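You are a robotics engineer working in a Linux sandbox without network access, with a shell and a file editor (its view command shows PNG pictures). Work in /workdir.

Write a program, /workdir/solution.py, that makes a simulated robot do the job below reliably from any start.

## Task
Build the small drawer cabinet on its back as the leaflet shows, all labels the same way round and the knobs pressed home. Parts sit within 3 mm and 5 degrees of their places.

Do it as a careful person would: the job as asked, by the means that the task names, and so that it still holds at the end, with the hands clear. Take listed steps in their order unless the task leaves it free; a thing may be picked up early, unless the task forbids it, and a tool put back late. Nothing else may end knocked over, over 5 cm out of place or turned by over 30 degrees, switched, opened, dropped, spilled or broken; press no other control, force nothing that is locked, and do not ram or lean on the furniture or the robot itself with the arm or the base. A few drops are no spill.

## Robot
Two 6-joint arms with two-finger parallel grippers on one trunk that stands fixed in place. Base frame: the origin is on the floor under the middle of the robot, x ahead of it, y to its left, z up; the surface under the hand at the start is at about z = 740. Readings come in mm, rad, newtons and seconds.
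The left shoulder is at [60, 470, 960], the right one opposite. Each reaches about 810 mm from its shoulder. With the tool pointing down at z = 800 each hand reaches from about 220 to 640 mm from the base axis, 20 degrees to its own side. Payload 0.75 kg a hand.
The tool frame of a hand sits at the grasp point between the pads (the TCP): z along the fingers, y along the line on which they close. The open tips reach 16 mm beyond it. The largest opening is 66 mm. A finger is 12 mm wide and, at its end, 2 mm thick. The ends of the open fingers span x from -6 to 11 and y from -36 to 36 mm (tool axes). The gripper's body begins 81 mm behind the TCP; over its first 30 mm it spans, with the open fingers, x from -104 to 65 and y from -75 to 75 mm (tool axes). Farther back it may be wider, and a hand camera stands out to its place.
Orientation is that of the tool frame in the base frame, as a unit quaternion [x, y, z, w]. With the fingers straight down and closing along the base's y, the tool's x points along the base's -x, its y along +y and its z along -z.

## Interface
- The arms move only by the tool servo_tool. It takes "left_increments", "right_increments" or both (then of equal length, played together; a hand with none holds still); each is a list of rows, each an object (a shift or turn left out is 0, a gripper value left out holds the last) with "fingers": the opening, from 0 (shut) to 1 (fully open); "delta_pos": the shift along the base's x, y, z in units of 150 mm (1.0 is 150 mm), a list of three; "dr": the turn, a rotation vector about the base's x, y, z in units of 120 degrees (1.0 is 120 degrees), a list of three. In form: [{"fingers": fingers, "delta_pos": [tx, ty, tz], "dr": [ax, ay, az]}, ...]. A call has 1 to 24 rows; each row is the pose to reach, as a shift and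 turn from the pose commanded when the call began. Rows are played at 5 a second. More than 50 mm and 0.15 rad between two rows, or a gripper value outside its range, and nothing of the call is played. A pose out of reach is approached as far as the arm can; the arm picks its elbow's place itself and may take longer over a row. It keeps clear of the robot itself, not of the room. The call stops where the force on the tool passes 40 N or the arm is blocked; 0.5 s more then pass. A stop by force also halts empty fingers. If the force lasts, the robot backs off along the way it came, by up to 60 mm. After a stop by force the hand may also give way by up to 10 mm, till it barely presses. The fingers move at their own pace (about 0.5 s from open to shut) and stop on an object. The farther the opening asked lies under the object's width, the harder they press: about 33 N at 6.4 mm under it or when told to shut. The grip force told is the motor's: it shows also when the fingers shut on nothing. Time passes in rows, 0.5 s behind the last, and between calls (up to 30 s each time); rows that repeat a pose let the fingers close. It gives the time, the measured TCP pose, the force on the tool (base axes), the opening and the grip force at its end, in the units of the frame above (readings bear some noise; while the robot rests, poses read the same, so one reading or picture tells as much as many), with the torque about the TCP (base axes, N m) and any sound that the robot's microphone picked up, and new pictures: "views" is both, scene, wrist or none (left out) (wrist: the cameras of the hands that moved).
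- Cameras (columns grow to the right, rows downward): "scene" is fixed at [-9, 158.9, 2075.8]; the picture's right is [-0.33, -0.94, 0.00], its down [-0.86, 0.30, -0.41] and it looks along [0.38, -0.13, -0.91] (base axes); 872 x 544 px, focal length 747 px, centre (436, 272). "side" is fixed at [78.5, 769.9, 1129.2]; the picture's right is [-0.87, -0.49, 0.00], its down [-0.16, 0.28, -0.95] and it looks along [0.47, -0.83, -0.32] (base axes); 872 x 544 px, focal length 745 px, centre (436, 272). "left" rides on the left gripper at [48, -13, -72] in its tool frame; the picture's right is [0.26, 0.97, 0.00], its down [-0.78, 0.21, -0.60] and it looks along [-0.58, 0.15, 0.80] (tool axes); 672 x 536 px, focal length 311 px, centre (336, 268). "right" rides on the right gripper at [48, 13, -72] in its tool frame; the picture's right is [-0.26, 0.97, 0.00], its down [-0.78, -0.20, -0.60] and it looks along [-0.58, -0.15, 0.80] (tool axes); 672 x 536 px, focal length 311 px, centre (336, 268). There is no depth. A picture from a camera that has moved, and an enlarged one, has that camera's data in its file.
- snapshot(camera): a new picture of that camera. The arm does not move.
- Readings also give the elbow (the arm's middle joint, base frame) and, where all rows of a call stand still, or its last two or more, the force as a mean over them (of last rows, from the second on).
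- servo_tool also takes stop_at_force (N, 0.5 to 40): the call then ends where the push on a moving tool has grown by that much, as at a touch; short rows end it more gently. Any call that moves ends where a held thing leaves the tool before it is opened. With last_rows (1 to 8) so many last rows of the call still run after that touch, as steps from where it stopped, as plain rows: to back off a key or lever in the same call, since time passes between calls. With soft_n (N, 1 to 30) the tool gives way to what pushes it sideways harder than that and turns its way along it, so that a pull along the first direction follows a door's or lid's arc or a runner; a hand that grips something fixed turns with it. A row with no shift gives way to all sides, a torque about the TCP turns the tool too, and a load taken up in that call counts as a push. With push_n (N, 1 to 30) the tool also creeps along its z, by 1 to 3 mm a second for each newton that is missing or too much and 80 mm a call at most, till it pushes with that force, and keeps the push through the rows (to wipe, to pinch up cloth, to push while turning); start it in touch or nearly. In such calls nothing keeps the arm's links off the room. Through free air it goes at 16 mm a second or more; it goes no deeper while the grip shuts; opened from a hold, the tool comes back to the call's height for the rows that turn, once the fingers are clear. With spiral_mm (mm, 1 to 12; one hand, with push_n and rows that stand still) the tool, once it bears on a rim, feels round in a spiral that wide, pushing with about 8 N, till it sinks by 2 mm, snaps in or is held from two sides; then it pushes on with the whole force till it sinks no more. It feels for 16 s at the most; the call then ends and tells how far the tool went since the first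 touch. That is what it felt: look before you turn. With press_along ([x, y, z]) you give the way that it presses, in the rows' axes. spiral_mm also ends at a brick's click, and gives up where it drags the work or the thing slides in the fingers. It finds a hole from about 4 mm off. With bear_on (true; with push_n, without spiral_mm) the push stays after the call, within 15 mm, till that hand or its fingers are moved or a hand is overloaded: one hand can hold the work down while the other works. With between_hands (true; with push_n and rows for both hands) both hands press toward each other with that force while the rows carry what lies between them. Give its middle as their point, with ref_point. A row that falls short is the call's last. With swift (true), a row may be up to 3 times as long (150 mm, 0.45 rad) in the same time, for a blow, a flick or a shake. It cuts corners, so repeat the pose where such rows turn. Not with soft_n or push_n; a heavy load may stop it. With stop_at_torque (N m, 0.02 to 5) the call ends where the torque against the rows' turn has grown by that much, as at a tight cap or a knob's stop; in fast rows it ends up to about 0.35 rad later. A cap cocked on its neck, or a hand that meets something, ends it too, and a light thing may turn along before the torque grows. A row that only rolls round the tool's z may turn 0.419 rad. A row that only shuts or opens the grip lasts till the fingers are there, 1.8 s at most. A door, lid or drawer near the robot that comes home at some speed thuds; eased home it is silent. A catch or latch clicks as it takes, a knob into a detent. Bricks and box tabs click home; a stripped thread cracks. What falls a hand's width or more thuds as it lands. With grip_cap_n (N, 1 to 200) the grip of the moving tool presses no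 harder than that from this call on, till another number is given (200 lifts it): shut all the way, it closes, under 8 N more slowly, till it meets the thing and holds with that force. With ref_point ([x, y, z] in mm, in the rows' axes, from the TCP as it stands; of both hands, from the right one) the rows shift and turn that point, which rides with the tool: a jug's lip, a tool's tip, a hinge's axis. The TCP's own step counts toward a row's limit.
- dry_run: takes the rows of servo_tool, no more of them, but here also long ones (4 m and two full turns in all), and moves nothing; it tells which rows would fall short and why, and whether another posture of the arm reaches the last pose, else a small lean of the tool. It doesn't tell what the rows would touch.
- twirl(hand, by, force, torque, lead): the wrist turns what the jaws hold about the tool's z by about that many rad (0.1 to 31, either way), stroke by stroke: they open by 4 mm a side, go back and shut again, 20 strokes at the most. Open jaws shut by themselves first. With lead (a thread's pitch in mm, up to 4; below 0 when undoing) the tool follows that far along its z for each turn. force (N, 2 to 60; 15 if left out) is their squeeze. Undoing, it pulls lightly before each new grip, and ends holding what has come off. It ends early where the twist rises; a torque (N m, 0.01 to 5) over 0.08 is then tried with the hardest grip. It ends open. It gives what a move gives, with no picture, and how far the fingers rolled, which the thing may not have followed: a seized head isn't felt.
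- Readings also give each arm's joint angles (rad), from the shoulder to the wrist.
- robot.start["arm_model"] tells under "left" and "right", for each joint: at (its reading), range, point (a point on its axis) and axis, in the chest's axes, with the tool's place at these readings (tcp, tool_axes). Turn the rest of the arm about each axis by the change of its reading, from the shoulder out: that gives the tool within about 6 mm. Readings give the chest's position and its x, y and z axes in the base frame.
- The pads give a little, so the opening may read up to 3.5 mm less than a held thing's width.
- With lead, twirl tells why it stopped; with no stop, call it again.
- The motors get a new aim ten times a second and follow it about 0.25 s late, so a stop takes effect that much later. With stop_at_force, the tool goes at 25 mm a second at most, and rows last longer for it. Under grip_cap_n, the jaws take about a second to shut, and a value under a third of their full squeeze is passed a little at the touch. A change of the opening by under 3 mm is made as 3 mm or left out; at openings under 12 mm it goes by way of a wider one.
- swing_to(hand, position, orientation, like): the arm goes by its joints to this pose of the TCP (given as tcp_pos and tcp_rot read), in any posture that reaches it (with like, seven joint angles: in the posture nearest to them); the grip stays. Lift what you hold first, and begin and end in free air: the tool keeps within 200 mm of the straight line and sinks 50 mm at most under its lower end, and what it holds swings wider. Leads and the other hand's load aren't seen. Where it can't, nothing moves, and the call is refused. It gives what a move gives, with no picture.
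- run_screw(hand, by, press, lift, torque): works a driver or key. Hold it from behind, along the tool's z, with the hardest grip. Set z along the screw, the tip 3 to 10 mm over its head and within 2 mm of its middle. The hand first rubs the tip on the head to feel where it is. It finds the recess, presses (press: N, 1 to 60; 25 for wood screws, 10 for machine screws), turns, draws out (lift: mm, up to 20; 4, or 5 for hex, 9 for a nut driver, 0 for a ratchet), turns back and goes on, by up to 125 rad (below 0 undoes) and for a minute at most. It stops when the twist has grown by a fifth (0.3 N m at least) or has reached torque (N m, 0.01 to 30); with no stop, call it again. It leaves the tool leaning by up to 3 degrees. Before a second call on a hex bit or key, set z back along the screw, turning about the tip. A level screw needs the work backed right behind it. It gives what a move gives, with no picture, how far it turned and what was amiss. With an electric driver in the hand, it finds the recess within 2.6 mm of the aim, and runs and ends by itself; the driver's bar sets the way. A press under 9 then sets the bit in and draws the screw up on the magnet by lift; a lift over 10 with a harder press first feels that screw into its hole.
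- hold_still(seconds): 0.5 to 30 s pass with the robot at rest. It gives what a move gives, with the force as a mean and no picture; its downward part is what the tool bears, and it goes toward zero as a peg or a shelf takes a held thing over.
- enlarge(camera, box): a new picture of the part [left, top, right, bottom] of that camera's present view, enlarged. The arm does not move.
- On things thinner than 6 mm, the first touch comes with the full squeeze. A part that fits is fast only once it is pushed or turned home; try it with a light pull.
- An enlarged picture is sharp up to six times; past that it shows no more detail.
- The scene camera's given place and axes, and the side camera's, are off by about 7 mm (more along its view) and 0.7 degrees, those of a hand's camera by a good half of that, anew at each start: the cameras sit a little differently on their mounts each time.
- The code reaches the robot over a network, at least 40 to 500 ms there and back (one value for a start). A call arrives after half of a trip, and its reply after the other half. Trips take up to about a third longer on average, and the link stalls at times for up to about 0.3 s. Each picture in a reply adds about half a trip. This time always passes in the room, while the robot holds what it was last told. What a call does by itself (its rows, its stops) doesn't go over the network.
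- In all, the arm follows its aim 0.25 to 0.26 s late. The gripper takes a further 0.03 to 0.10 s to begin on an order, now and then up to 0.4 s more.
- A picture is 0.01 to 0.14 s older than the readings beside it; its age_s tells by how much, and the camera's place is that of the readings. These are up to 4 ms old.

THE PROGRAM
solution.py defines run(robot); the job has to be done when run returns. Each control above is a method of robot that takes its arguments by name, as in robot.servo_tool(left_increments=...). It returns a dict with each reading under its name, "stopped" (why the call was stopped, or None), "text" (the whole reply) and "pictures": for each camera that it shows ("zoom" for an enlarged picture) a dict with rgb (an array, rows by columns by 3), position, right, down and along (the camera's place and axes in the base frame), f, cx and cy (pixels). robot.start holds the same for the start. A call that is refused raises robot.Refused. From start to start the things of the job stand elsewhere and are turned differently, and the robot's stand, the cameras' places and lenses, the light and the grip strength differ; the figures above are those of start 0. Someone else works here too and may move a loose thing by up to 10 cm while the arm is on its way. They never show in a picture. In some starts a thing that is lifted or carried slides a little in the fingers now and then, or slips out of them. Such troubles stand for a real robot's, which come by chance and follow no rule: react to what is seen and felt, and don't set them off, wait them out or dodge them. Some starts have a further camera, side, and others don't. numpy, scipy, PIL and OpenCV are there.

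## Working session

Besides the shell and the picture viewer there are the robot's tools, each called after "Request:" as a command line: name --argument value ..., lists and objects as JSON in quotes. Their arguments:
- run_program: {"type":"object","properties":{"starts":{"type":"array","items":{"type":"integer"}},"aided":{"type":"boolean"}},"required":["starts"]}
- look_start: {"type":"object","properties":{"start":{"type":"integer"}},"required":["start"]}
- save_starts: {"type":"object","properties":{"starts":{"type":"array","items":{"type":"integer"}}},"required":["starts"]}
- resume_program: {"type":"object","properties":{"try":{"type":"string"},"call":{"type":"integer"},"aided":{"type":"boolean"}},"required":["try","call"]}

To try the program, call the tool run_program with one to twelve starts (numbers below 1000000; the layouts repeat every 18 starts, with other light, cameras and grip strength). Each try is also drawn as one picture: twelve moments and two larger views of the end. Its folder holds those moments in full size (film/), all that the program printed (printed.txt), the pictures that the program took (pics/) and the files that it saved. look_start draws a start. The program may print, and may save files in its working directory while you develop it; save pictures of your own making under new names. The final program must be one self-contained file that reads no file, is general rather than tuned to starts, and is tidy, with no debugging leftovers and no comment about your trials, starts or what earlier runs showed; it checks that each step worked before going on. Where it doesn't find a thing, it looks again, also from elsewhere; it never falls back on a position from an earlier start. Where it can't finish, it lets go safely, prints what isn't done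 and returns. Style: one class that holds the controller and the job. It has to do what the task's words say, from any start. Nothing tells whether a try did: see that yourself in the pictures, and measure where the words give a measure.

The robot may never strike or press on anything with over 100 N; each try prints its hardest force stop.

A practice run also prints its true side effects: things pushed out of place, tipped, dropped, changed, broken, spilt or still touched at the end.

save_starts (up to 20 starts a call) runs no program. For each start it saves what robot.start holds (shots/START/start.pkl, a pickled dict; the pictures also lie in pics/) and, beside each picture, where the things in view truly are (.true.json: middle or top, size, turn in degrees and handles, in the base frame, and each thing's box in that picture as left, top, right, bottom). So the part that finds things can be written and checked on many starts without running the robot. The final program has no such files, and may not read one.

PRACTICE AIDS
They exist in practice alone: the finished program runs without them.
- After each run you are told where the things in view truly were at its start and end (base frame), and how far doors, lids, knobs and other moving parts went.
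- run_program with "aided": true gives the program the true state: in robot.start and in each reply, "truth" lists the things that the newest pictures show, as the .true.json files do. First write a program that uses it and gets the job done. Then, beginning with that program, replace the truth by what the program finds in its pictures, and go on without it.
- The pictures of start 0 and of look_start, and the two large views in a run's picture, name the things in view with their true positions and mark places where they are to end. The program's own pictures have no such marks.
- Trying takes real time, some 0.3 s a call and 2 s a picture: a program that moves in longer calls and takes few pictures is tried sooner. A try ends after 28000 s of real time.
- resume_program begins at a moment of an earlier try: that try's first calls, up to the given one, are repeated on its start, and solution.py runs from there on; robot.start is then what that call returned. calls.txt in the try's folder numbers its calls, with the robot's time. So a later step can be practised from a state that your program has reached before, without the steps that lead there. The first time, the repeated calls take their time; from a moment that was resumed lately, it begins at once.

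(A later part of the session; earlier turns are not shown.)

```bash
cd /workdir && cat p/g_job.py
```

```text
    # ------------------------------------------------------------------------ the survey

    def survey(self):
        """Finds everything on the table. What was not looked at stays out of bounds."""
        rack_views, views = [], []
        self.things = [self.board]
        for y in 230, 160, 300, 230:
            self.look_round(self.left, [(470, y)] * 3, rack_views, (100, 150, 90))
            if self.find_rack(rack_views[-4:]):
                break
        else:
            raise Setback("the rack of panels is not to be found")
        self.look_round(self.right, TRAY_SIDE, views)
        for spots in [(600, -150), (600, -50), (600, 50)], [(680, -100), (680, 0), (680, 100)], []:
            leaflet = self.find_leaflet(self.album + rack_views + views)
            if leaflet.match > 0.7 and leaflet.shown > 300:
                self.add_thing("leaflet", LEAFLET, leaflet.local)
                self.unexplored = self.unexplored[:1]
                break
            self.look_round(self.right, spots, views)
        self.find_drawers(views)
        tray = self.find_tray(self.album + views)
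        if tray.match < 0.6:
            raise Setback("the tray is not to be found")
        self.tray = self.add_thing("tray", TRAY, tray.local)
        self.table_edge = self.find_table_edge(self.album + views)
        self.find_knobs(views)
        self.unexplored, self.album = boxes((at(self.rack.local)[0] + 130, 1000, 200, 900, TABLE, TABLE + 125)), []
        return True

    def loose(self, *kinds):
        return [t for t in self.things if t.shape.kind in kinds and t.parent is None]

    def forget(self, things):
        self.things = [t for t in self.things if not any(t is gone for gone in things)]

    def find_drawers(self, views):
        """Finds the drawers that are not in the cabinet, adding views where these leave doubt."""
        self.forget(self.loose("drawer"))
        plainest_first = "blue", "red", "green", "yellow", "wide"
        for colour, shape, _, _ in sorted(DRAWERS, key=lambda row: plainest_first.index(row[0])):
            if self.named(colour + " drawer"):
                continue
            for spots in (), WHOLE_TABLE[:3], WHOLE_TABLE[3:], None:
                trial = self.find_drawer(shape, colour, views)
                if trial and trial.match > 0.75 and trial.score > 150 and trial.lead > 30:
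                    self.add_thing(colour + " drawer", shape, trial.local)
                    break
                if spots is None:
                    print(f"The {colour} drawer is not to be found.")
                    break
                doubtful = [apply(trial.local, 44 * Z)[0, :2]] * 2 if trial else []
                self.look_round(self.right, doubtful + list(spots), views)

    def find_knobs(self, views):
        """Finds the knobs that are not in the cabinet. One that seems to lie about gets a look from near."""
        self.forget(self.loose("knob"))
        for T in self.find_standing_knobs(views):
            self.add_thing("knob", KNOB, T)
        missing = len(HOLES) - sum(t.shape is KNOB for t in self.things)
        for T in self.find_lying_knobs(views)[:missing + 3] if missing > 0 else []:
            missing -= self.examine_knob(T)
            if not missing:
                break

    def survey_loose(self):
        """Looks anew for the drawers and knobs, which may have been moved or have fallen onto the cabinet."""
        kept, self.unexplored = self.unexplored, boxes((180, 1000, -900, 900, TABLE, TABLE + 125))
        spots = TRAY_SIDE
        if not self.unfilled(CARCASS):
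            self.unexplored = np.concatenate([self.unexplored, self.board.local @ OVER_CABINET])
            spots = [at(self.board.local)[:2]] * 3 + TRAY_SIDE
        try:
            views, before = self.look_round(self.right, spots, []), self.tray.local
            self.fit(views, [self.tray], [(self.tray, freedom(5, 0.02, 0.5, 0.001))], WIDE)
            self.tray.local = self.tray.local if self.tray.match > 0.6 else before
            self.find_drawers(views)
            self.find_knobs(views)
        finally:
            self.unexplored = kept

    def find_panel(self, grip):
        """Looks for a panel where it was last known, in its place, and where it was taken from."""
        thing, home = grip.thing, self.board.local @ grip.place.ways[grip.way].home
        nearest_first = sorted([home, grip.origin], key=lambda T: norm(at(T) - at(thing.local)))
        last = thing.local
        for T in nearest_first:
            thing.local = T
            top = corners(thing.shape, T, (1, 1, 1.3))[1::2]
            views = self.views_of(self.left, top, 3, elevations=(40, 55, 70), distances=(250, 300), share=0.7)[0]
            guesses = [last] * bool(norm(at(T) - at(last)) < 40) + list(shift(z=np.array([0, 15, 35])) @ T)
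            self.best_fit(views, thing, [(guess, freedom(5, 0.04), WIDE) for guess in guesses], 0.85)
            if thing.match > 0.7:
                return
        thing.local = last
        raise Setback(f"the {thing.name} is not to be found")

    # ------------------------------------------------------------------------ making room

    def free_spots(self, thing, rests, reserved):
        """Poses in which the thing can rest on the table or on the tray, clear of everything else."""
        x, y, angle = grid(np.arange(self.table_edge + 25, 660, 20), np.arange(-555, 0, 15), range(0, 360, 30))
        poses = (flat(x, y, self.floor(np.c_[x, y, 0 * x]), angle)[:, None] @ rests).reshape(-1, 4, 4)
        hulls = poses @ thing.shape.hull
        rims, bearing = apply(grown(hulls, 8), CUBE), apply(grown(hulls, 12), CUBE * 0.6)
        level = (self.floor(bearing.reshape(-1, 3)).reshape(-1, 8) > TABLE).all(1)
        level |= gap(hulls[:, None], self.tray.local @ TRAY.hull) > 15
        others = np.concatenate([ROBOT_BODY, WALL, self.obstacles(skip=[thing, self.tray])[len(self.room):], reserved])
        room, needed = gap(hulls[:, None], others), 22 if np.ptp(rims[0, :, 2]) > 80 else 10
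        usable = level & (room > needed) & (rims[..., 0].min(1) > self.table_edge + 5)
        return poses[usable], (norm(at(poses)[:, :2] - (430, -300)) / 400 - room / 60)[usable]

    def set_down(self, arm, T):
        self.bring(arm, shift(z=10) @ T)
        self.carry(arm, shift(z=-0.5) @ T, stride=2, free=False)
        self.let_go(arm)

    def resting_ways(self, thing):
        """Ways for a drawer or knob to rest, best first, each with the grips that take it on from there."""
        if thing.shape is KNOB:
            return [(KNOB_LYING, LYING_KNOB_GRIPS)]
        place = next(cell for cell in CELLS if cell.name == thing.name)
        tools = self.site @ np.array([way.poses for way in place.ways])[:, None] @ place.grips.holds[:, None]
        ease = self.ease_along(self.right, self.angles(self.right, tools)).max(0)
        costs = np.where(ease > 0.25, place.grips.cost, np.inf)
        front, wall, *_ = drawer_carrying_grips(thing.shape)
        on_side = shift(z=23.5) @ turn(X, 90) @ shift(z=-44)
        on_end = shift(z=thing.shape.size[0] / 2) @ turn(Y, np.array([90, -90])) @ shift(z=-44)
        slanted = [chosen(grips, abs(grips.holds[:, 2, 2] + 0.7) < 0.1) for grips in (wall, front)]
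        return [(np.eye(4), chosen(place.grips, costs < costs.min() + 0.25)), (on_side, slanted[0]),
                (on_end, slanted[1]), (on_side, chosen(wall, wall.cost < 0.15))]

    def plan_laying(self, thing, reserved=NO_BOXES):
        """A grip for moving a drawer or knob to a free spot from which it can be taken on to its place, or None."""
        families = knob_carrying_grips(thing.local) if thing.shape is KNOB else drawer_carrying_grips(thing.shape)
        options = [(arm, grips) for arm, grips in product(self.arms, families)
                   if self.access(arm, thing, grips)[0].max() > 0]
        for rests, next_grips in self.resting_ways(thing) if options else []:
            spots, costs = self.free_spots(thing, rests, reserved)
            if not len(spots) or not len(next_grips.holds):
                continue
            gone, cabinet = self.loose("drawer"), self.site @ CABINET
            ease, room = np.concatenate([self.access(self.right, thing, next_grips, some, gone, cabinet)
                                         for some in np.array_split(spots, len(spots) // 300 + 1)], 1)
            prospect = np.where(ease > 0.15, 2 * np.minimum(ease, 0.6) + 0.1 * room - next_grips.cost, -np.inf).max(1)
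            good = prospect > -np.inf
            spots, costs = spots[good], (costs - prospect + 0.3 * self.random.random(len(costs)))[good]
            # A knob that was propped up is let go as it was, and drops flat.
            propped = inv(KNOB_LYING) @ knob_resting(min(tilt(thing.local), 120)) if thing.shape is KNOB else np.eye(4)
            ways = shift(z=np.array([25, 0])) @ spots[:, None] @ propped
            plan = self.best_of(self.plan_grip(arm, thing, grips, ways, costs) for arm, grips in options)
            if plan:
                plan.spot, plan.release = spots[plan.way], ways[plan.way, 1]
                return plan
        return None

    def lay_anew(self, plan):
        self.take(plan)
        self.lift_clear(plan.arm, 40)
        if plan.thing.shape is not KNOB:
            self.fit_held([self.shoot(plan.arm)], plan.thing)
        self.set_down(plan.arm, plan.release)
        self.follow(plan.thing, plan.spot)

    def follow(self, thing, T):
        """Notes that a thing was moved to this pose. A knob rolls, so it is looked at again."""
        thing.local = T
        if thing.shape is KNOB:
            self.forget([thing])
            if not self.examine_knob(T):
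                raise Setback("the knob has rolled away")

    def nudge(self, knob):
        """Pushes a knob that no grip gets round into the open, with shut fingertips. Tells whether there is a way."""
        hull, arm, others = knob.local @ KNOB.hull, self.right, self.obstacles(skip=[knob])
        way, height, side, lean, roll = grid(range(0, 360, 30), (5, 13.6), range(0, 360, 60), (0, 20, 40),
                                             range(0, 360, 90))
        frames = flat(*apply(knob.local, 17 * Z)[0, :2], TABLE + height, way)
        behind = apply(inv(frames), corners(KNOB, knob.local))[..., 0].min(1)[:, None]
        tools = turn(Z, side) @ turn(Y, lean) @ turn(Z, roll) @ turn(X, 180) @ shift(-3, 0, -TIP)
        paths = frames[:, None] @ shift(behind + (-12, -12, 0, 16, 10), 0, np.array([35, 0, 0, 0, 35])) @ tools[:, None]
        moves = pose(place=frames[:, None, :3, 0] * np.array([0, 4, 18])[:, None])
        now, soon, last = (gap(moves[:, k, None] @ hull, others[len(self.room):], 15.0) for k in range(3))
        qs = self.angles(arm, paths)
        ease, hands = self.ease_along(arm, qs), self.arm_boxes(arm, qs, 0)
        on_table = at(moves[:, 2] @ hull)[:, 0] > self.table_edge + 25
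        usable = (ease > 0) & (soon > now - 0.5) & (last > now + 5) & on_table
        usable[usable] = np.minimum(gap(hands[usable], others, 4.0), gap(hands[usable, 1], hull, 4.0)) > 1.5
        if not usable.any():
            return False
        k = np.where(usable, last + 10 * np.minimum(ease, 0.5) - lean / 10 - height / 5, -np.inf).argmax()
        arm.fingers = 0
        self.travel(arm, qs[k, 0])
        self.settle(arm, paths[k, 0])
        self.glide(arm, paths[k, 1], stride=4, free=False)
        self.glide(arm, *paths[k, 2:4], stride=1, free=False)
        self.glide(arm, paths[k, 4], stride=4, free=False)
        arm.fingers = FULL_OPENING
        self.follow(knob, moves[k, 2] @ knob.local)
        return True

    def tip_over(self, drawer):
        """A drawer on its open side is too broad for the fingers. Shut fingertips press on it near a top edge and draw
        that edge outward and down, so that it tips onto a narrow side. Tells whether there is a way."""
        arm, others, a = self.right, self.obstacles(skip=[drawer]), drawer.shape.size[0] / 2
        way, lean, cant, roll = grid(range(0, 360, 90), (15, 20, 30), range(-40, 41, 10), range(0, 360, 30))
        half = np.where(way % 180, 44, a)
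        edges = shift(0, -23.5, 44) @ turn(X, 90) @ turn(Z, way) @ shift(half)
        tools = on_tips(turn(Y, lean) @ turn(X, cant) @ turn(Z, roll) @ turn(X, 180))
        paths = edges[:, None] @ TIPPING @ tools[:, None]
        qs = self.angles(arm, drawer.local @ paths)
        ease = self.ease_along(arm, qs)
        landing = gap(drawer.local @ edges[:, None] @ boxes((0, 80, -a, a, -39, 45)), others)
        usable = (drawer.local[2, 1] < -0.9) & (half < 50) & (ease > 0) & (landing > 0)
        usable[usable] = gap(self.arm_boxes(arm, qs[usable], 0), others) > 4
        if not usable.any():
            return False
        merit = np.minimum(ease, 0.5) + (lean - abs(cant) / 2) / 100 + 0.05 * self.random.random(len(ease))
        path, arm.fingers = paths[np.where(usable, merit, -np.inf).argmax()], FULL_OPENING
        self.travel(arm, self.angles(arm, drawer.local @ path[0]))
        if not self.refit(arm, drawer):
            raise Setback(f"the {drawer.name} is not where it was")
        path = drawer.local @ path
        self.set_fingers(arm, 0)
        self.glide(arm, path[1], stride=4)
        self.settle(arm, path[1], TIP * Z[None], height=4.5)
        self.glide(arm, path[2], stride=2, free=False)
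        self.glide(arm, *path[3:], stride=2, free=False)
        self.lift(arm, 80)
        arm.fingers = FULL_OPENING
        self.survey_loose()
        return True

    def fixtures(self):
        return np.concatenate([ROBOT_BODY] + [t.local @ t.shape.hull for t in self.loose("rack", "tray", "leaflet")])

    def drag_way(self, site):
        """Poses along which the board slides to the site without meeting anything fixed, or None."""
        start = self.board.local @ turn(Z, 180 * (site[:3, 0] @ self.board.local[:3, 0] < 0))
        needed = min(gap(start @ BOARD.hull[None], self.fixtures())[0] - 1, 8)
        for attempt in range(300):
            via = between(start, site, self.random.uniform(0.2, 0.8))
            x, y, angle = self.random.normal(size=3)
            via = via @ flat(x * min(attempt, 60), y * min(attempt, 60), 0, angle * min(attempt / 3, 25))
            way = np.concatenate([between(start, via, np.arange(6) / 6), between(via, site, np.arange(7) / 6)])
            on_table = at(way)[:, 0].min() > self.table_edge + 55
            if on_table and gap(way[:, None] @ BOARD.hull, self.fixtures()).min() >= needed:
                return way @ inv(start) @ self.board.local
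        return None

    def choose_site(self):
        """Where on the table the left arm reaches all of the carcass best, and the right arm all the cells."""
        x, y, angle = grid(np.arange(max(self.table_edge + 68, 310), 440, 12), range(-130, 80, 8), range(0, 360, 10))
        sites = np.concatenate([self.board.local @ turn(Z, np.array([0, 180])), flat(x, y, TABLE, angle)])
        overhang = self.table_edge - corners(BOARD, sites)[..., 0].min(1)
        usable = (gap(sites[:, None] @ BOARD.hull, self.fixtures()) > 13) & (overhang < 66)
        sites, merits = sites[usable], []
        for arm, places in (self.left, CARCASS), (self.right, CELLS):
            for place in places:
                some, start = place.grips.few, 1
                if arm is self.left:
                    gone = self.loose("side") if place.shape is not SIDE else ()
                    eases = [self.access(arm, thing, place.grips, gone=gone)[0] for thing in self.candidates(place)]
                    start = np.max(eases, 0)[some]
                tools = np.array([way.poses[[0, 5, -2]] for way in place.ways])[:, None] @ place.grips.holds[some, None]
                ease = np.minimum(start, [self.ease_along(arm, self.angles(arm, site @ tools)) for site in sites])
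                merit = 2 * np.minimum(ease, 0.6) + 3 * np.minimum(ease, 0.1) - place.grips.cost[some]
                merits.append(merit.max((1, 2)))
        turned = abs(wrap(heading(sites[:, :3, 0]) - heading(self.board.local[:3, 0]), 180))
        merit = (np.min(merits, 0) + np.mean(merits, 0) - turned / 300 - np.maximum(overhang[usable], 0) / 150
                 + 0.15 * sites[:, 0, 1])
        best = sites[np.argsort(-merit)[:40]]
        return next((site for site in best if self.drag_way(site) is not None), self.board.local)

    def locate_board(self):
        points = apply(self.board.local @ shift(z=1 if len(self.cabinet()) == 1 else 90), BOARD.points[::8])
        for arm in [arm for arm in (self.right, self.left) if not arm.held] * 2:
            view = self.look(arm, points, elevations=(60, 75, 88), distances=(260, 320), share=0.6,
                             cost=lambda qs, cameras: 0.3 * abs(qs - arm.q).sum(1) + self.random.random(len(qs)))
            last = flat(*at(self.board.local)[:2], TABLE, heading(self.board.local[:3, 0]))
            for T in [last] + self.search_board(view) if view else []:
                self.board.local = T @ turn(Z, 180 * (T[:3, 0] @ last[:3, 0] < 0))
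                try:
                    return self.find_cabinet(view)
                except Setback:
                    self.board.local = last
        raise Setback("the board is not to be found")

    def drag_board(self, way):
        """Pinches the board's rim beside a groove and slides it along the way, or as much of it as one grip allows."""
        for count, grips in product((13, 9, 6, 4), BOARD_GRIPS):
            plan = self.best_of(self.plan_grip(arm, self.board, grips, [way[:count]]) for arm in self.arms)
            if plan:
                break
        else:
            raise Setback("no way to take hold of the board")
        arm = plan.arm
        self.take(plan)
        height = shift(z=at(self.world(self.board))[2] - TABLE)
        self.carry(arm, *height @ way[1:count], stride=4, free=False)
        for _ in range(2):
            lag = (at(way[count - 1]) - at(self.world(self.board))) * (1, 1, 0)
            self.glide(arm, pose(place=np.clip(lag, -15, 15)) @ self.tool_at(arm, arm.aim), stride=3, free=False)
        self.glide(arm, arm.tool.local, free=False)
        self.let_go(arm)
        arm.fingers = FULL_OPENING
        self.locate_board()

    def place_board(self):
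        """Takes one step toward having the board at its site. Tells whether it is there."""
        if self.site is None:
            self.site = self.choose_site()
        if self.site[:3, 0] @ self.board.local[:3, 0] < 0:
            self.board.local = self.board.local @ turn(Z, 180)
        there = norm(corners(BOARD, self.site) - corners(BOARD, self.board.local)).max() < 13
        way = self.board.local[None] if there else self.drag_way(self.site)
        if way is None:
            self.site = None
            raise Setback("no way to slide the board")
        swept = (way[:, None] @ BOARD.hull)[:, 0]
        in_the_way = [t for t in self.loose("drawer", "knob") if not (t.shape is KNOB and tilt(t.local) < 8)
                      and gap(t.local @ t.shape.hull[None], swept)[0] < (3 if there else 10)]
        plan = next(filter(None, (self.plan_laying(thing, swept) for thing in in_the_way)), None)
        if plan:
            self.lay_anew(plan)
        elif not there:
            self.drag_board(way)
            if in_the_way:
                self.survey_loose()
        return there and not plan

    # ------------------------------------------------------------------------ the job

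    def unfilled(self, places):
        return [place for place in places if not any(place is done for done in self.done)]

    def candidates(self, place):
        return [t for t in self.loose(place.shape.kind) if t.name == place.name]

    def plan_mounting(self, place):
        ways = self.board.local @ np.array([way.poses for way in place.ways])
        plans = []
        for thing in self.candidates(place):
            grips = LYING_KNOB_GRIPS if thing.shape is KNOB and tilt(thing.local) > 8 else place.grips
            plans += [self.plan_grip(arm, thing, grips, ways, place.costs) for arm in self.arms]
        plan = self.best_of(plans)
        if plan:
            plan.place = place
        return plan

    def adopt(self, place):
        """Secures a part that has dropped into this place by itself. Tells whether there is one."""
        for thing, way in product(self.candidates(place) if place is not self.botched else [], place.ways):
            local = inv(self.board.local) @ thing.local
            miss = abs(corners(thing.shape, local) - corners(thing.shape, way.home)).max(0)
            if (miss < (8, 8, 25)).all():
                self.attach(thing, self.board)
                thing.place, thing.home, self.snapped = place, local if thing.shape is KNOB else way.home, False
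                self.secure(self.left if self.unfilled(CARCASS) else self.right, thing, at_hand=False)
                return True
        return False

    def choose_part(self, places):
        """The plan for the part to mount next, or None.

        A panel with little choice gets the first pick from the rack; a drawer that is easy to take makes room.
        """
        plans = filter(None, map(self.plan_mounting, places[:1] if places[0].shape is KNOB else places))
        return (max if places[0].shape.kind == "drawer" else min)(plans, key=lambda plan: plan.merit, default=None)

    def rearrange(self, places, stuck):
        """Moves a drawer or lying knob so that it is easier to take; if stuck, also by a push. Tells whether it did."""
        things = [t for place in places for t in self.candidates(place) if t.shape is not KNOB or tilt(t.local) > 8]
        plan = next(filter(None, map(self.plan_laying, sorted(things, key=lambda t: self.moves[t.name]))), None)
        if plan and self.moves[plan.thing.name] < 8:
            self.moves[plan.thing.name] += 1
            self.lay_anew(plan)
            return True
        return stuck and any(self.nudge(t) if t.shape is KNOB else self.tip_over(t) for t in things)

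    def mount_one(self, places):
        """Takes one step toward filling these places. Tells whether all are filled."""
        places = self.unfilled(places)
        if not places:
            return True
        plan = next((arm.grip for arm in self.arms if arm.held), None)
        if plan is None:
            if any(map(self.adopt, places)):
                return False
            plan = self.choose_part(places)
            awkward = plan is None or plan.ease < 0.2 and not self.moves[plan.thing.name]
            if awkward and places[0].shape.kind in ("drawer", "knob") and self.rearrange(places, plan is None):
                return False
            if plan is None:
                self.botched = None
                raise Setback(f"no {places[0].name} can be taken up")
            self.take(plan)
            self.lift_clear(plan.arm, 60)
        self.insert(plan.arm, plan.place, plan.way)
        return False

    def check_cabinet(self):
        """Looks whether all panels and drawers sit in their places. It sets a side upright that leans outward in its
        groove, and presses down what has come up. Tells whether it is through."""
        arm, parts = self.right, self.cabinet()[1:]
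        arm.fingers, sides = FULL_OPENING, [t for t in parts if t.shape is SIDE]
        views, _ = self.views_of(arm, corners(BOARD, self.board.local @ shift(z=90))[1::2], 3,
                                 elevations=(45, 60, 75), distances=(230, 280), share=0.7)
        free = [(view, freedom(3, 0.008)) for view in views] + [(side, LEAN) for side in sides]
        self.fit(views, self.cabinet(), free)
        for side in sides:
            spot, goal = apply(np.array([side.local, side.home]), SIDE.size * Z)[:, 0]
            if abs(spot[0]) - abs(goal[0]) > 2.5 and self.moves[side.name] < 3:
                self.press(spot, goal - 5 * self.moves[side.name] * np.sign(goal[0]) * X, (1.5, 1.5, 4), 0)
                self.moves[side.name] += 1
                side.local = side.home
                return False
        for thing in parts:
            if self.misplacement(views, thing) > 3 and not self.press_down(arm, thing, at_hand=False):
                print(f"The {thing.name} does not seem to sit in its place.")
            thing.local = thing.home
        return True

    def free_hand(self, arm, keep):
        """Gets a hand into free air. It may keep a part that it is to mount and holds well; others it puts back."""
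        if not arm.in_step:
            self.resync(arm)
        low = self.clearance(arm, arm.q[None])[0] < 20
        if arm.held and (arm.opening < 1.5 or arm.held is self.board):
            self.let_go(arm)
            self.lift(arm, 50)
        elif arm.held:
            self.lift_clear(arm, 30 * low, stride=4, free=False)
            if not (keep and self.grips_it(arm) and hasattr(arm.grip, "place")):
                self.set_down(arm, arm.grip.origin)
        elif low:
            self.set_fingers(arm, max(arm.opening, arm.grip.opening if arm.grip else 0))
            self.draw_back(arm, free=False)
        arm.fingers = 0 if arm.held else FULL_OPENING

    def recover(self, setbacks):
        """Frees the hands and looks anew at whatever may have moved. Every other time a drawer or knob is put back."""
        for arm in self.arms:
            self.free_hand(arm, keep=bool(self.unfilled(CARCASS)) or setbacks % 2)
        if self.table_edge is None:
            return
        for thing in self.things:
            if thing.parent is self.board and self.unfilled([thing.place]):
                self.attach(thing, None)
        self.locate_board()
        grip = self.last_grip
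        if any(arm.held for arm in self.arms):
            return
        if grip and grip.thing.shape.kind not in ("board", "drawer", "knob") and grip.thing.parent is None:
            self.find_panel(grip)
        else:
            self.survey_loose()

    def persist(self, step, *arguments):
        """Repeats a step until it tells that it is through; after a setback it looks again and goes on."""
        setbacks, troubled, done = 0, False, len(self.done)
        for _ in range(60):
            try:
                if troubled:
                    self.recover(setbacks)
                troubled = False
                if step(*arguments):
                    return
            except (Setback, self.robot.Refused) as setback:
                print(f"Setback: {setback}.")
                setbacks, troubled, done = 1 + setbacks * (done == len(self.done)), True, len(self.done)
                if setbacks > 5:
                    raise Setback("too many setbacks in a row")
        raise Setback("the work does not get on")

    def build(self):
        try:
            for step in self.calibrate, self.survey, self.place_board:
                self.persist(step)
            for places in CARCASS[:2], CARCASS[2:4], CARCASS[4:5], CARCASS[5:6], CARCASS[6:], CELLS, HOLES:
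                self.persist(self.mount_one, places)
            self.persist(self.check_cabinet)
        except Setback as setback:
            print(f"Stopped: {setback}.")
            missing = [place.name for place in self.unfilled(CARCASS + CELLS + HOLES)]
            print("Not mounted:", ", ".join(missing) or "nothing")
        for arm in self.arms:
            try:
                self.free_hand(arm, keep=False)
                self.park(arm)
            except (Setback, self.robot.Refused) as setback:
                print(f"In clearing the hands, {setback}.")
```

View /workdir/runs/066_start103/film.png

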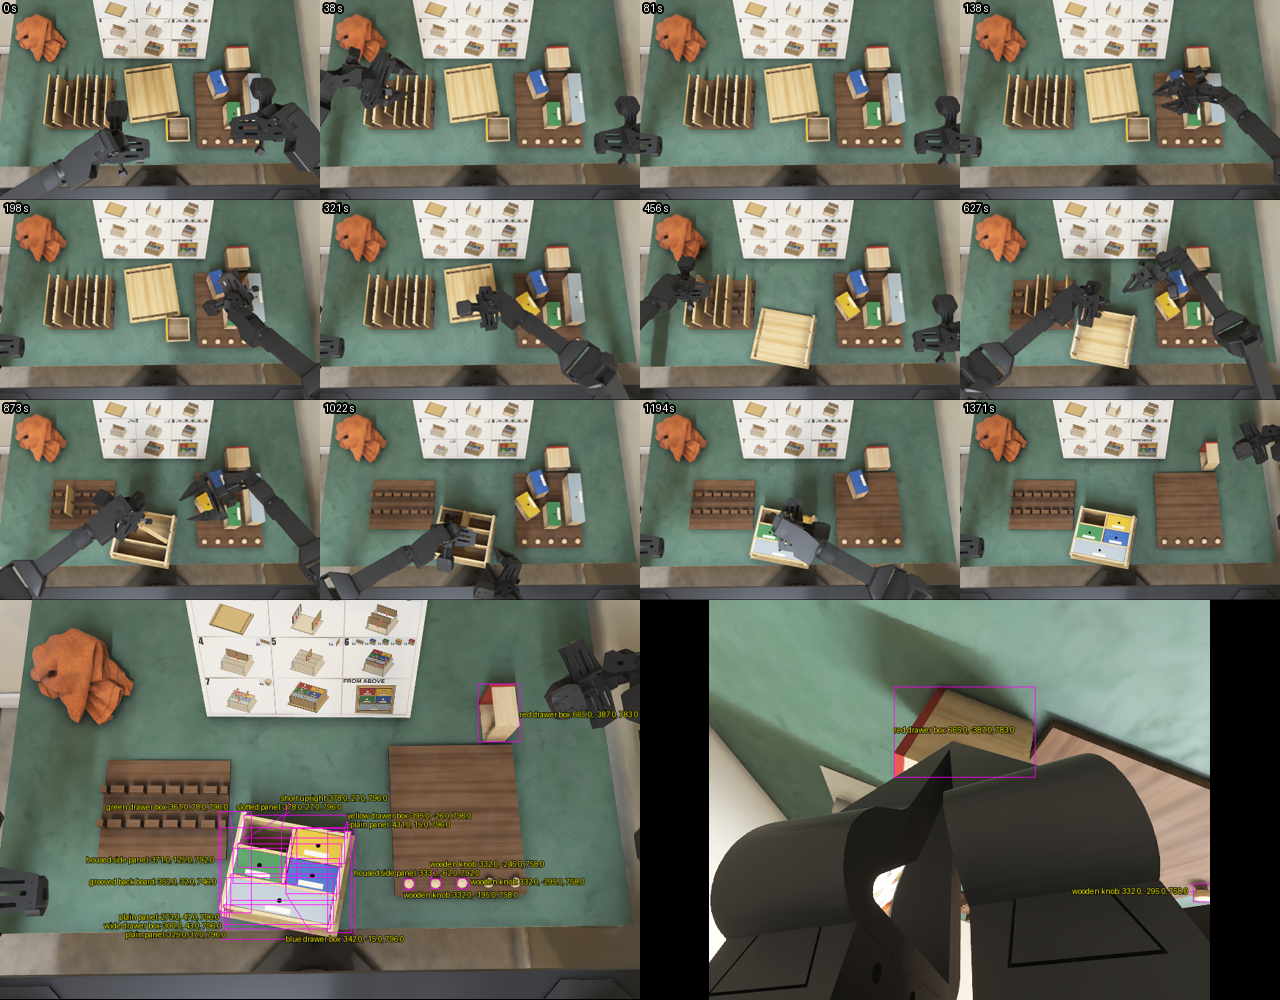

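```bash
cd /workdir && ls runs/066_start103 && cat runs/066_start103/printed.txt && tail -70 runs/066_start103/calls.txt | cut -c1-220
```

```text
calls.txt
film
film.png
pics
printed.txt
solution.py
solution.py:1055: RuntimeWarning: invalid value encountered in divide
  return total / len(pairs) / len(views)
The red drawer is not to be found.
Traceback (most recent call last):
  File "solution.py", line 2338, in run
    CabinetBuilder(robot).build()
    ~~~~~~~~~~~~~~~~~~~~~~~~~~~^^
  File "solution.py", line 2323, in build
    self.persist(self.mount_one, places)
    ~~~~~~~~~~~~^^^^^^^^^^^^^^^^^^^^^^^^
  File "solution.py", line 2309, in persist
    if step(*arguments):
       ~~~~^^^^^^^^^^^^
  File "solution.py", line 2234, in mount_one
    if awkward and places[0].shape.kind in ("drawer", "knob") and self.rearrange(places, plan is None):
                                                                  ~~~~~~~~~~~~~~^^^^^^^^^^^^^^^^^^^^^^
  File "solution.py", line 2221, in rearrange
    return stuck and any(self.nudge(t) if t.shape is KNOB else self.tip_over(t) for t in things)
                     ~~~^^^^^^^^^^^^^^^^^^^^^^^^^^^^^^^^^^^^^^^^^^^^^^^^^^^^^^^^^^^^^^^^^^^^^^^^
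  File "solution.py", line 2221, in <genexpr>
    return stuck and any(self.nudge(t) if t.shape is KNOB else self.tip_over(t) for t in things)
                                                               ~~~~~~~~~~~~~^^^
  File "solution.py", line 2073, in tip_over
    self.survey_loose()
    ~~~~~~~~~~~~~~~~~^^
  File "solution.py", line 1920, in survey_loose
    self.find_knobs(views)
    ~~~~~~~~~~~~~~~^^^^^^^
  File "solution.py", line 1900, in find_knobs
    for T in self.find_standing_knobs(views):
             ~~~~~~~~~~~~~~~~~~~~~~~~^^^^^^^
  File "solution.py", line 1444, in find_standing_knobs
    found = [self.fit_knob(views, images, shift(*hole)) for hole in holes]
             ~~~~~~~~~~~~~^^^^^^^^^^^^^^^^^^^^^^^^^^^^^
  File "solution.py", line 1396, in fit_knob
    for k in np.argsort(norm(ways) ** 4 / ways[:, 2] ** 3):
                                          ~~~~^^^^^^
IndexError: too many indices for array: array is 1-dimensional, but 2 were indexed
431 1194.0 s snapshot
432 1196.0 s servo_tool
433 1198.2 s servo_tool
434 1201.7 s servo_tool
435 1204.3 s servo_tool
436 1208.0 s servo_tool
437 1210.4 s servo_tool
438 1215.3 s servo_tool
439 1218.1 s servo_tool
440 1221.8 s servo_tool
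441 1223.3 s servo_tool
442 1225.7 s servo_tool
443 1227.8 s servo_tool
444 1228.1 s snapshot
445 1241.5 s servo_tool
446 1241.7 s snapshot
447 1244.0 s servo_tool
448 1245.4 s servo_tool
449 1246.5 s servo_tool
450 1250.0 s servo_tool
451 1251.5 s servo_tool
452 1254.1 s servo_tool
453 1254.3 s snapshot
454 1258.5 s servo_tool
455 1261.2 s servo_tool
456 1263.4 s servo_tool
457 1264.9 s servo_tool
458 1267.5 s servo_tool
459 1271.4 s servo_tool
460 1275.1 s servo_tool
461 1275.4 s snapshot
462 1277.3 s servo_tool
463 1278.5 s servo_tool
464 1281.2 s servo_tool
465 1282.7 s servo_tool
466 1285.7 s servo_tool
467 1289.8 s servo_tool
468 1293.8 s servo_tool
469 1295.7 s servo_tool
470 1295.9 s snapshot
471 1298.6 s servo_tool
472 1300.3 s servo_tool
473 1304.1 s servo_tool
474 1306.4 s servo_tool
475 1310.0 s servo_tool
476 1312.4 s servo_tool
477 1317.1 s servo_tool
478 1319.8 s servo_tool
479 1323.6 s servo_tool
480 1324.9 s servo_tool
481 1327.2 s servo_tool
482 1329.2 s servo_tool
483 1329.4 s snapshot
484 1331.7 s servo_tool
485 1332.0 s snapshot
486 1332.3 s enlarge
487 1335.9 s servo_tool
488 1336.1 s snapshot
489 1336.4 s enlarge
490 1342.1 s servo_tool
491 1342.3 s snapshot
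492 1343.8 s servo_tool
493 1347.3 s servo_tool
494 1348.5 s servo_tool
495 1350.0 s servo_tool
496 1355.0 s servo_tool
497 1359.2 s servo_tool
498 1363.3 s servo_tool
499 1367.5 s servo_tool
500 1370.7 s servo_tool
```

```bash
cd /workdir && cat p/c_arm.py
```

```text
class CabinetBuilder:
    """The controller of both arms, and the job."""

    def __init__(self, robot):
        self.robot = robot
        self.random = np.random.default_rng(0)
        self.left, self.right = self.arms = [self.make_arm(name) for name in ("left", "right")]
        self.things = []
        self.room = np.concatenate([ROBOT_BODY, WALL, boxes((180, 1000, -900, 900, 700, TABLE))])
        self.unexplored = boxes((180, 1000, -900, 900, TABLE, TABLE + 125), (580, 1000, -900, 900, TABLE, 1100))
        self.board = self.rack = self.tray = self.table_edge = self.site = self.last_grip = self.botched = None
        self.done, self.moves, self.snapped, self.doubted = [], Counter(), False, np.zeros(3)
        self.sightings, self.album = [], []
        self.read(robot.start)
        for arm in self.arms:
            picture = robot.start["pictures"][arm.name]
            arm.aim, arm.sent = arm.q, self.order(arm, arm.q)
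            arm.mount = arm.told_mount = inv(arm.tool.local) @ self.camera_pose(picture)
            arm.lens, arm.frame = self.lens(picture), np.array(picture["rgb"].shape[1::-1])

    # ------------------------------------------------------------------------ frames

    @staticmethod
    def node(local, parent=None, **more):
        return Record(local=local, parent=parent, **more)

    def world(self, node, view=None):
        """The node's pose in the base frame: now, or with the hands where they were in a view."""
        if node.parent is not None:
            return self.world(node.parent, view) @ node.local
        hand = next((arm.name for arm in self.arms if arm.tool is node), None)
        return view.hands[hand] if view and hand else node.local

    def attach(self, node, parent):
        T = self.world(node)
        node.local, node.parent = T if parent is None else inv(self.world(parent)) @ T, parent

    def rides_on(self, node, carrier):
        return node is not None and (node is carrier or self.rides_on(node.parent, carrier))

    def add_thing(self, name, shape, T):
        self.things.append(self.node(T, name=name, shape=shape))
        return self.things[-1]

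    def named(self, name):
        return next((t for t in self.things if t.name == name), None)

    # ------------------------------------------------------------------------ kinematics
    # Joint angles q are the true ones: the motors' readings plus the calibrated offsets.

    def make_arm(self, name):
        model, chest = self.robot.start["arm_model"][name], np.array(self.robot.start["chest position"])
        angles, axes, points, limits = (np.array(model[k], float)[JOINTS] for k in ("at", "axis", "point", "range"))
        arm = Record(name=name, axes=axes / norm(axes)[:, None], points=points + chest, limits=limits,
                     offsets=np.zeros(6), base=np.eye(4), tool=self.node(np.eye(4)), held=None, grip=None,
                     sag=np.zeros(6), slack=np.zeros(6), in_step=False, fingers=FULL_OPENING, tips_sighting=None)
        links = self.links(arm, -angles)
        # With all angles at zero the arm stands straight up, every axis along one of the base's.
        arm.zero = links[5] @ pose(np.transpose(model["tool_axes"]), model["tcp"] + chest)
        arm.axes = np.round([L[:3, :3] @ a for L, a in zip(links, arm.axes)])
        arm.points = np.array([apply(L, p)[0] for L, p in zip(links, arm.points)])
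        arm.points[:, 1], arm.points[3:, 0] = arm.points[0, 1], arm.points[2, 0]
        arm.zero = pose(np.round(arm.zero[:3, :3]), (*arm.points[5, :2], arm.zero[2, 3]))
        arm.shoulder = arm.points[1]
        arm.limbs = pose(place=arm.shoulder) @ boxes((-35, 45, -45, 45, 80, 320), (25, 95, -40, 40, 270, 610))
        return arm

    @staticmethod
    def links(arm, q):
        T, links = np.eye(4), []
        for k in range(6):
            axes = spin(q[..., k, None] * arm.axes[k])
            T = T @ pose(axes, arm.points[k] - axes @ arm.points[k])
            links.append(T)
        return links

    def forward(self, arm, q):
        return self.links(arm, q)[5] @ arm.zero

    def inverse(self, arm, T):
        """The angles for a pose, elbow up and wrist bent down."""
        motion = T @ inv(arm.zero)
        upper, fore = arm.points[2] - arm.shoulder, arm.points[4] - arm.points[2]
        wrist = apply(motion, arm.points[4])[..., 0, :] - arm.shoulder
        a, b, lean = norm(upper), norm(fore), np.arctan2(upper[0], upper[2])
        bend = np.arccos(np.clip((norm(wrist) ** 2 - a * a - b * b) / (2 * a * b), -1, 1))
        q = np.zeros(T.shape[:-2] + (6,))
        q[..., 0] = arm.axes[0, 2] * np.arctan2(wrist[..., 1], wrist[..., 0])
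        q[..., 1] = (np.arctan2(norm(wrist[..., :2]), wrist[..., 2]) - lean
                     - np.arctan2(b * np.sin(bend), a + b * np.cos(bend)))
        q[..., 2] = bend + lean - np.arctan2(fore[0], fore[2])
        basis = np.column_stack([arm.axes[3], arm.axes[4], np.cross(arm.axes[3], arm.axes[4])])
        M = basis.T @ (inv(self.links(arm, q)[2]) @ motion)[..., :3, :3] @ basis
        q[..., 3] = np.arctan2(M[..., 1, 0], -M[..., 2, 0])
        q[..., 4] = np.arctan2(np.hypot(M[..., 1, 0], M[..., 2, 0]), M[..., 0, 0])
        q[..., 5] = np.arctan2(M[..., 0, 1], M[..., 0, 2]) * np.sign(arm.axes[3] @ arm.axes[5])
        return q

    def angles(self, arm, T):
        return self.inverse(arm, inv(arm.base) @ T)

    def tool_at(self, arm, q):
        return arm.base @ self.forward(arm, q)

    @staticmethod
    def ease(arm, q):
        """Above 0 where the arm can take up these angles; 1 where it has plenty of room."""
        q = q - arm.offsets
        low, high = arm.limits[:, 0] + 0.07, arm.limits[:, 1] - 0.07
        low[[0, 2, 3, 4]], high[[0, 2, 3]] = (-1.0, 0.52, -2.0, 0.2), (1.9, 2.6, 2.0)
        return np.minimum((np.minimum(q - low, high - q) / (0.3, 0.3, 0.5, 0.3, 0.3, 0.3)).min(-1), 1)

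    def ease_along(self, arm, qs):
        """The least ease along each list of angles; none where a joint would have to wrap round."""
        return np.where(abs(np.diff(qs, axis=-2)).max((-1, -2)) < 2, self.ease(arm, qs).min(-1), -1)

    def other(self, arm):
        return self.left if arm is self.right else self.right

    # ------------------------------------------------------------------------ keeping clear

    @staticmethod
    def hand_boxes(opening):
        finger = FINGER + np.array([0, 0, 1, 1, 0, 0]) * opening / 2
        return np.concatenate([boxes(*finger, *finger * (1, 1, -1, -1, 1, 1)), PALM])

    def arm_boxes(self, arm, q, opening=None, load=None):
        links = self.links(arm, q)
        hand = self.hand_boxes(arm.opening if opening is None else opening)
        hand = hand if load is None else np.concatenate([hand, load])
        limbs = np.stack([links[1] @ arm.limbs[0], links[3] @ arm.limbs[1]], -3)
        return arm.base @ np.concatenate([(links[5] @ arm.zero)[..., None, :, :] @ hand, limbs], -3)

    def other_boxes(self, arm):
        return self.arm_boxes(self.other(arm), self.other(arm).q)

    def obstacles(self, arm=None, skip=()):
        some = [self.room, self.unexplored]
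        some += [self.world(t) @ t.shape.hull for t in self.things
                 if not any(t is s for s in skip) and not (arm and t is arm.held)]
        if arm:
            some.append(self.other_boxes(arm))
        return np.concatenate(some)

    @staticmethod
    def load(arm):
        return arm.held.local @ arm.held.shape.hull if arm.held else None

    def clearance(self, arm, qs):
        return gap(self.arm_boxes(arm, qs, load=self.load(arm)), self.obstacles(arm))

    # ------------------------------------------------------------------------ moving

    def read(self, reply):
        self.snapped |= "snap" in (reply.get("heard") or "")
        for arm in self.arms:
            told = pose(Rotation.from_quat(reply[arm.name + "_tcp_rot"]).as_matrix(), reply[arm.name + "_tcp_pos"])
            arm.q = self.inverse(arm, told) + arm.offsets
            arm.tool.local = self.tool_at(arm, arm.q)
            arm.opening = reply[arm.name + "_opening"]
        return reply

    def order(self, arm, q):
        """What to tell the motors so that they come to these angles, against sag and friction."""
        wrist = apply(self.links(arm, q)[2], arm.points[4])[0] - arm.shoulder
        load = np.array([1, norm(wrist[:2])])
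        return q - arm.offsets + arm.sag + load @ SAG + load @ FRICTION * arm.slack

    def resync(self, arm):
        """Rows count from the commanded pose, which a stop changes; a swing sets it anew."""
        sent = self.order(arm, arm.q)
        T = self.forward(arm, sent)
        try:
            self.read(self.robot.swing_to(hand=arm.name, position=at(T).tolist(),
                                          orientation=Rotation.from_matrix(T[:3, :3]).as_quat().tolist(),
                                          like=np.insert(sent, 2, 0).tolist()))
        except self.robot.Refused:
            return
        arm.sent, arm.aim, arm.in_step = sent, arm.q, True

    def play(self, arm, path, fingers=None, limit=45.0, **options):
        """Runs through these joint angles, leading each joint by its sag and friction, in rows of limited length."""
        rows = [arm.sent]
        for q in path:
            arm.slack = np.clip(arm.slack + (q - arm.aim) / 0.001, -1, 1)
            arm.aim = q
            sent = self.order(arm, q)
            step = untwist(inv(self.forward(arm, rows[-1])) @ self.forward(arm, sent))
            count = int(max(norm(step[:3]) / limit, norm(step[3:]) / 0.135)) + 1
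            rows += list(np.linspace(rows[-1], sent, count + 1)[1:])
        rows = rows[1:]
        if fingers is not None:
            arm.fingers = float(np.clip(fingers, 0, FULL_OPENING))
        for chunk in np.array_split(np.array(rows), -(-len(rows) // 24)):
            origin, poses = self.forward(arm, arm.sent), self.forward(arm, chunk)
            shifts = (at(poses) - at(origin)) / 150
            turns = unspin(poses[:, :3, :3] @ origin[:3, :3].T) / np.radians(120)
            increments = [dict(delta_pos=s.tolist(), dr=t.tolist(), fingers=arm.fingers / FULL_OPENING)
                          for s, t in zip(shifts, turns)]
            reply = self.read(self.robot.servo_tool(**{arm.name + "_increments": increments}, **options))
            arm.sent = chunk[-1]
            if reply["stopped"]:
                arm.sent, arm.aim, arm.slack, arm.in_step = arm.q - arm.offsets, arm.q, np.zeros(6), False
                raise Setback(f"the {arm.name} arm was stopped: {reply['stopped']}")
        return reply

    def learn_sag(self, arm):
        """In free air, what the joints lag by beyond the model is further sag."""
        arm.sag = np.clip(arm.sag + 0.6 * (arm.sent - self.order(arm, arm.q)), -0.02, 0.02)
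        arm.aim = arm.q

    def joint_steps(self, arm, stations, stride=32.0):
        path = []
        for a, b in zip(stations, stations[1:]):
            poses = self.forward(arm, np.linspace(a, b, 13))
            steps = untwist(inv(poses[:-1]) @ poses[1:])
            count = int(12 * max(norm(steps[:, :3]).max() / stride, norm(steps[:, 3:]).max() * 280 / stride)) + 1
            path += list(np.linspace(a, b, count + 1)[1:])

    def raised(self, arm, q, height):
        T = self.tool_at(arm, q)
        inward = (arm.shoulder - at(T)) * (1, 1, 0)
        options = self.angles(arm, pose(place=height * (Z + np.outer((0.2, 0.6, 1.2), inward / norm(inward)))) @ T)
        return next((o for o in options if self.ease(arm, o) > 0), q)

    def route(self, arm, goal):
        """A clear way through joint space, or None."""
        ends = self.clearance(arm, np.array([arm.q, goal]))
        for attempt in range(60 if ends[1] > 0 else 0):
            height = (0, 25, 60, 110, 170)[attempt % 5]
            stations = [arm.q, self.raised(arm, arm.q, height), self.raised(arm, goal, height), goal]
            if attempt >= 5:
                via = (stations[1] + stations[2]) / 2 + self.random.normal(size=6) * (0.3, 0.25, 0.3, 0.2, 0.2, 0.5)
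                if self.ease(arm, via) <= 0:
                    continue
                stations.insert(2, via)
            stations = stations if height else stations[:1] + stations[2:-2] + stations[-1:]
            dense = self.joint_steps(arm, stations, 12.0)
            # Little room at either end is put up with only near that end.
            rows = np.maximum(np.arange(len(dense)) - 6, 0)
            need = np.minimum(np.where(rows, max(ends[0], 2) + rows, ends[0]), ends[1] + rows[::-1])
            need = np.minimum(need - 2, 18 if attempt < 40 else 10)
            if (self.clearance(arm, dense) >= need).all():
                return self.joint_steps(arm, stations)
        return None

    def travel(self, arm, goal, path=None):
        """Goes to these joint angles through free air."""
        if not arm.in_step:
            self.resync(arm)
        if path is None:
            self.make_way(arm, goal[None], 40)
            path = self.route(arm, goal)
        if path is None and not self.other(arm).held and self.park(self.other(arm)):
            path = self.route(arm, goal)
        if path is None:
            raise Setback(f"no clear way for the {arm.name} arm")
        path = list(path)
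        if arm.held and len(path) > 2:
            path = [(2 * arm.q + path[0]) / 3] + path[:-1] + [(path[-2] + 2 * goal) / 3, goal]
        self.play(arm, path + [goal] * 2)
        self.learn_sag(arm)

    def rest_angles(self, arm):
        return self.angles(arm, flat(300, arm.shoulder[1] * 0.85, 1010, 0) @ turn(Y, 180))

    def park(self, arm):
        """Takes the arm to its own side, high above the table. Tells whether it had to move."""
        if not arm.in_step:
            self.resync(arm)
        goal = self.rest_angles(arm)
        path = self.route(arm, goal) if abs(goal - arm.q).max() > 0.1 else None
        if path is not None:
            self.play(arm, path)
        return path is not None

    def make_way(self, arm, qs, distance):
        """Parks the other arm if it is empty and nearer than this to where the arm is going."""
        swept = self.arm_boxes(arm, qs, load=self.load(arm))
        if not self.other(arm).held and gap(swept, self.other_boxes(arm)).min() < distance:
            self.park(self.other(arm))

    def glide(self, arm, *stations, stride=8.0, free=True, **options):
        """Moves the tool along straight lines through these poses. In touch with something, give free=False."""
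        poses = [self.tool_at(arm, arm.aim)]
        for T in stations:
            step = untwist(inv(poses[-1]) @ T)
            count = int(max(norm(step[:3]), 120 * norm(step[3:])) / stride) + 1
            poses += list(between(poses[-1], T, np.arange(1, count + 1) / count))
        path = self.angles(arm, np.array(poses[1:] + poses[-1:]))
        if self.ease(arm, path).min() < min(self.ease(arm, np.array([arm.q, arm.aim])).min() - 0.05, -0.15):
            raise Setback(f"out of the {arm.name} arm's reach")
        self.make_way(arm, path, 15)
        reply = self.play(arm, path, limit=1.3 * max(stride, 2), **options)
        if free:
            self.learn_sag(arm)
        return reply

    def loaded(self, arm, poses, points, forces):
        """What to aim at so that the soft arm, held at these poses, presses with these forces at these points."""
        q = self.angles(arm, poses)
        torques = [(L[..., :3, :3] @ axis * np.cross(points - apply(L, point)[..., 0, :], forces)).sum(-1)
                   for L, axis, point in zip(arm.base @ np.array(self.links(arm, q)), arm.axes, arm.points)]
        return self.tool_at(arm, q + np.stack(torques, -1) / STIFFNESS)

    def settle(self, arm, T, points=np.zeros((1, 3)), tolerance=0.8, height=1.5):
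        """In free air, corrects the tool's pose until these points of its frame are where T puts them."""
        for k in range(6):
            error = apply(arm.tool.local, points) - apply(T, points)
            if norm(error[:, :2]).max() < tolerance + 0.1 * k and abs(error[:, 2]).max() < height:
                return
            if k > 1 and norm(error).max() > 3 + height:
                arm.sag = np.zeros(6)
                raise Setback(f"something is in the {arm.name} hand's way")
            self.glide(arm, T)

    def set_fingers(self, arm, opening, **options):
        return self.play(arm, [arm.aim] * 3, fingers=opening, **options)
```

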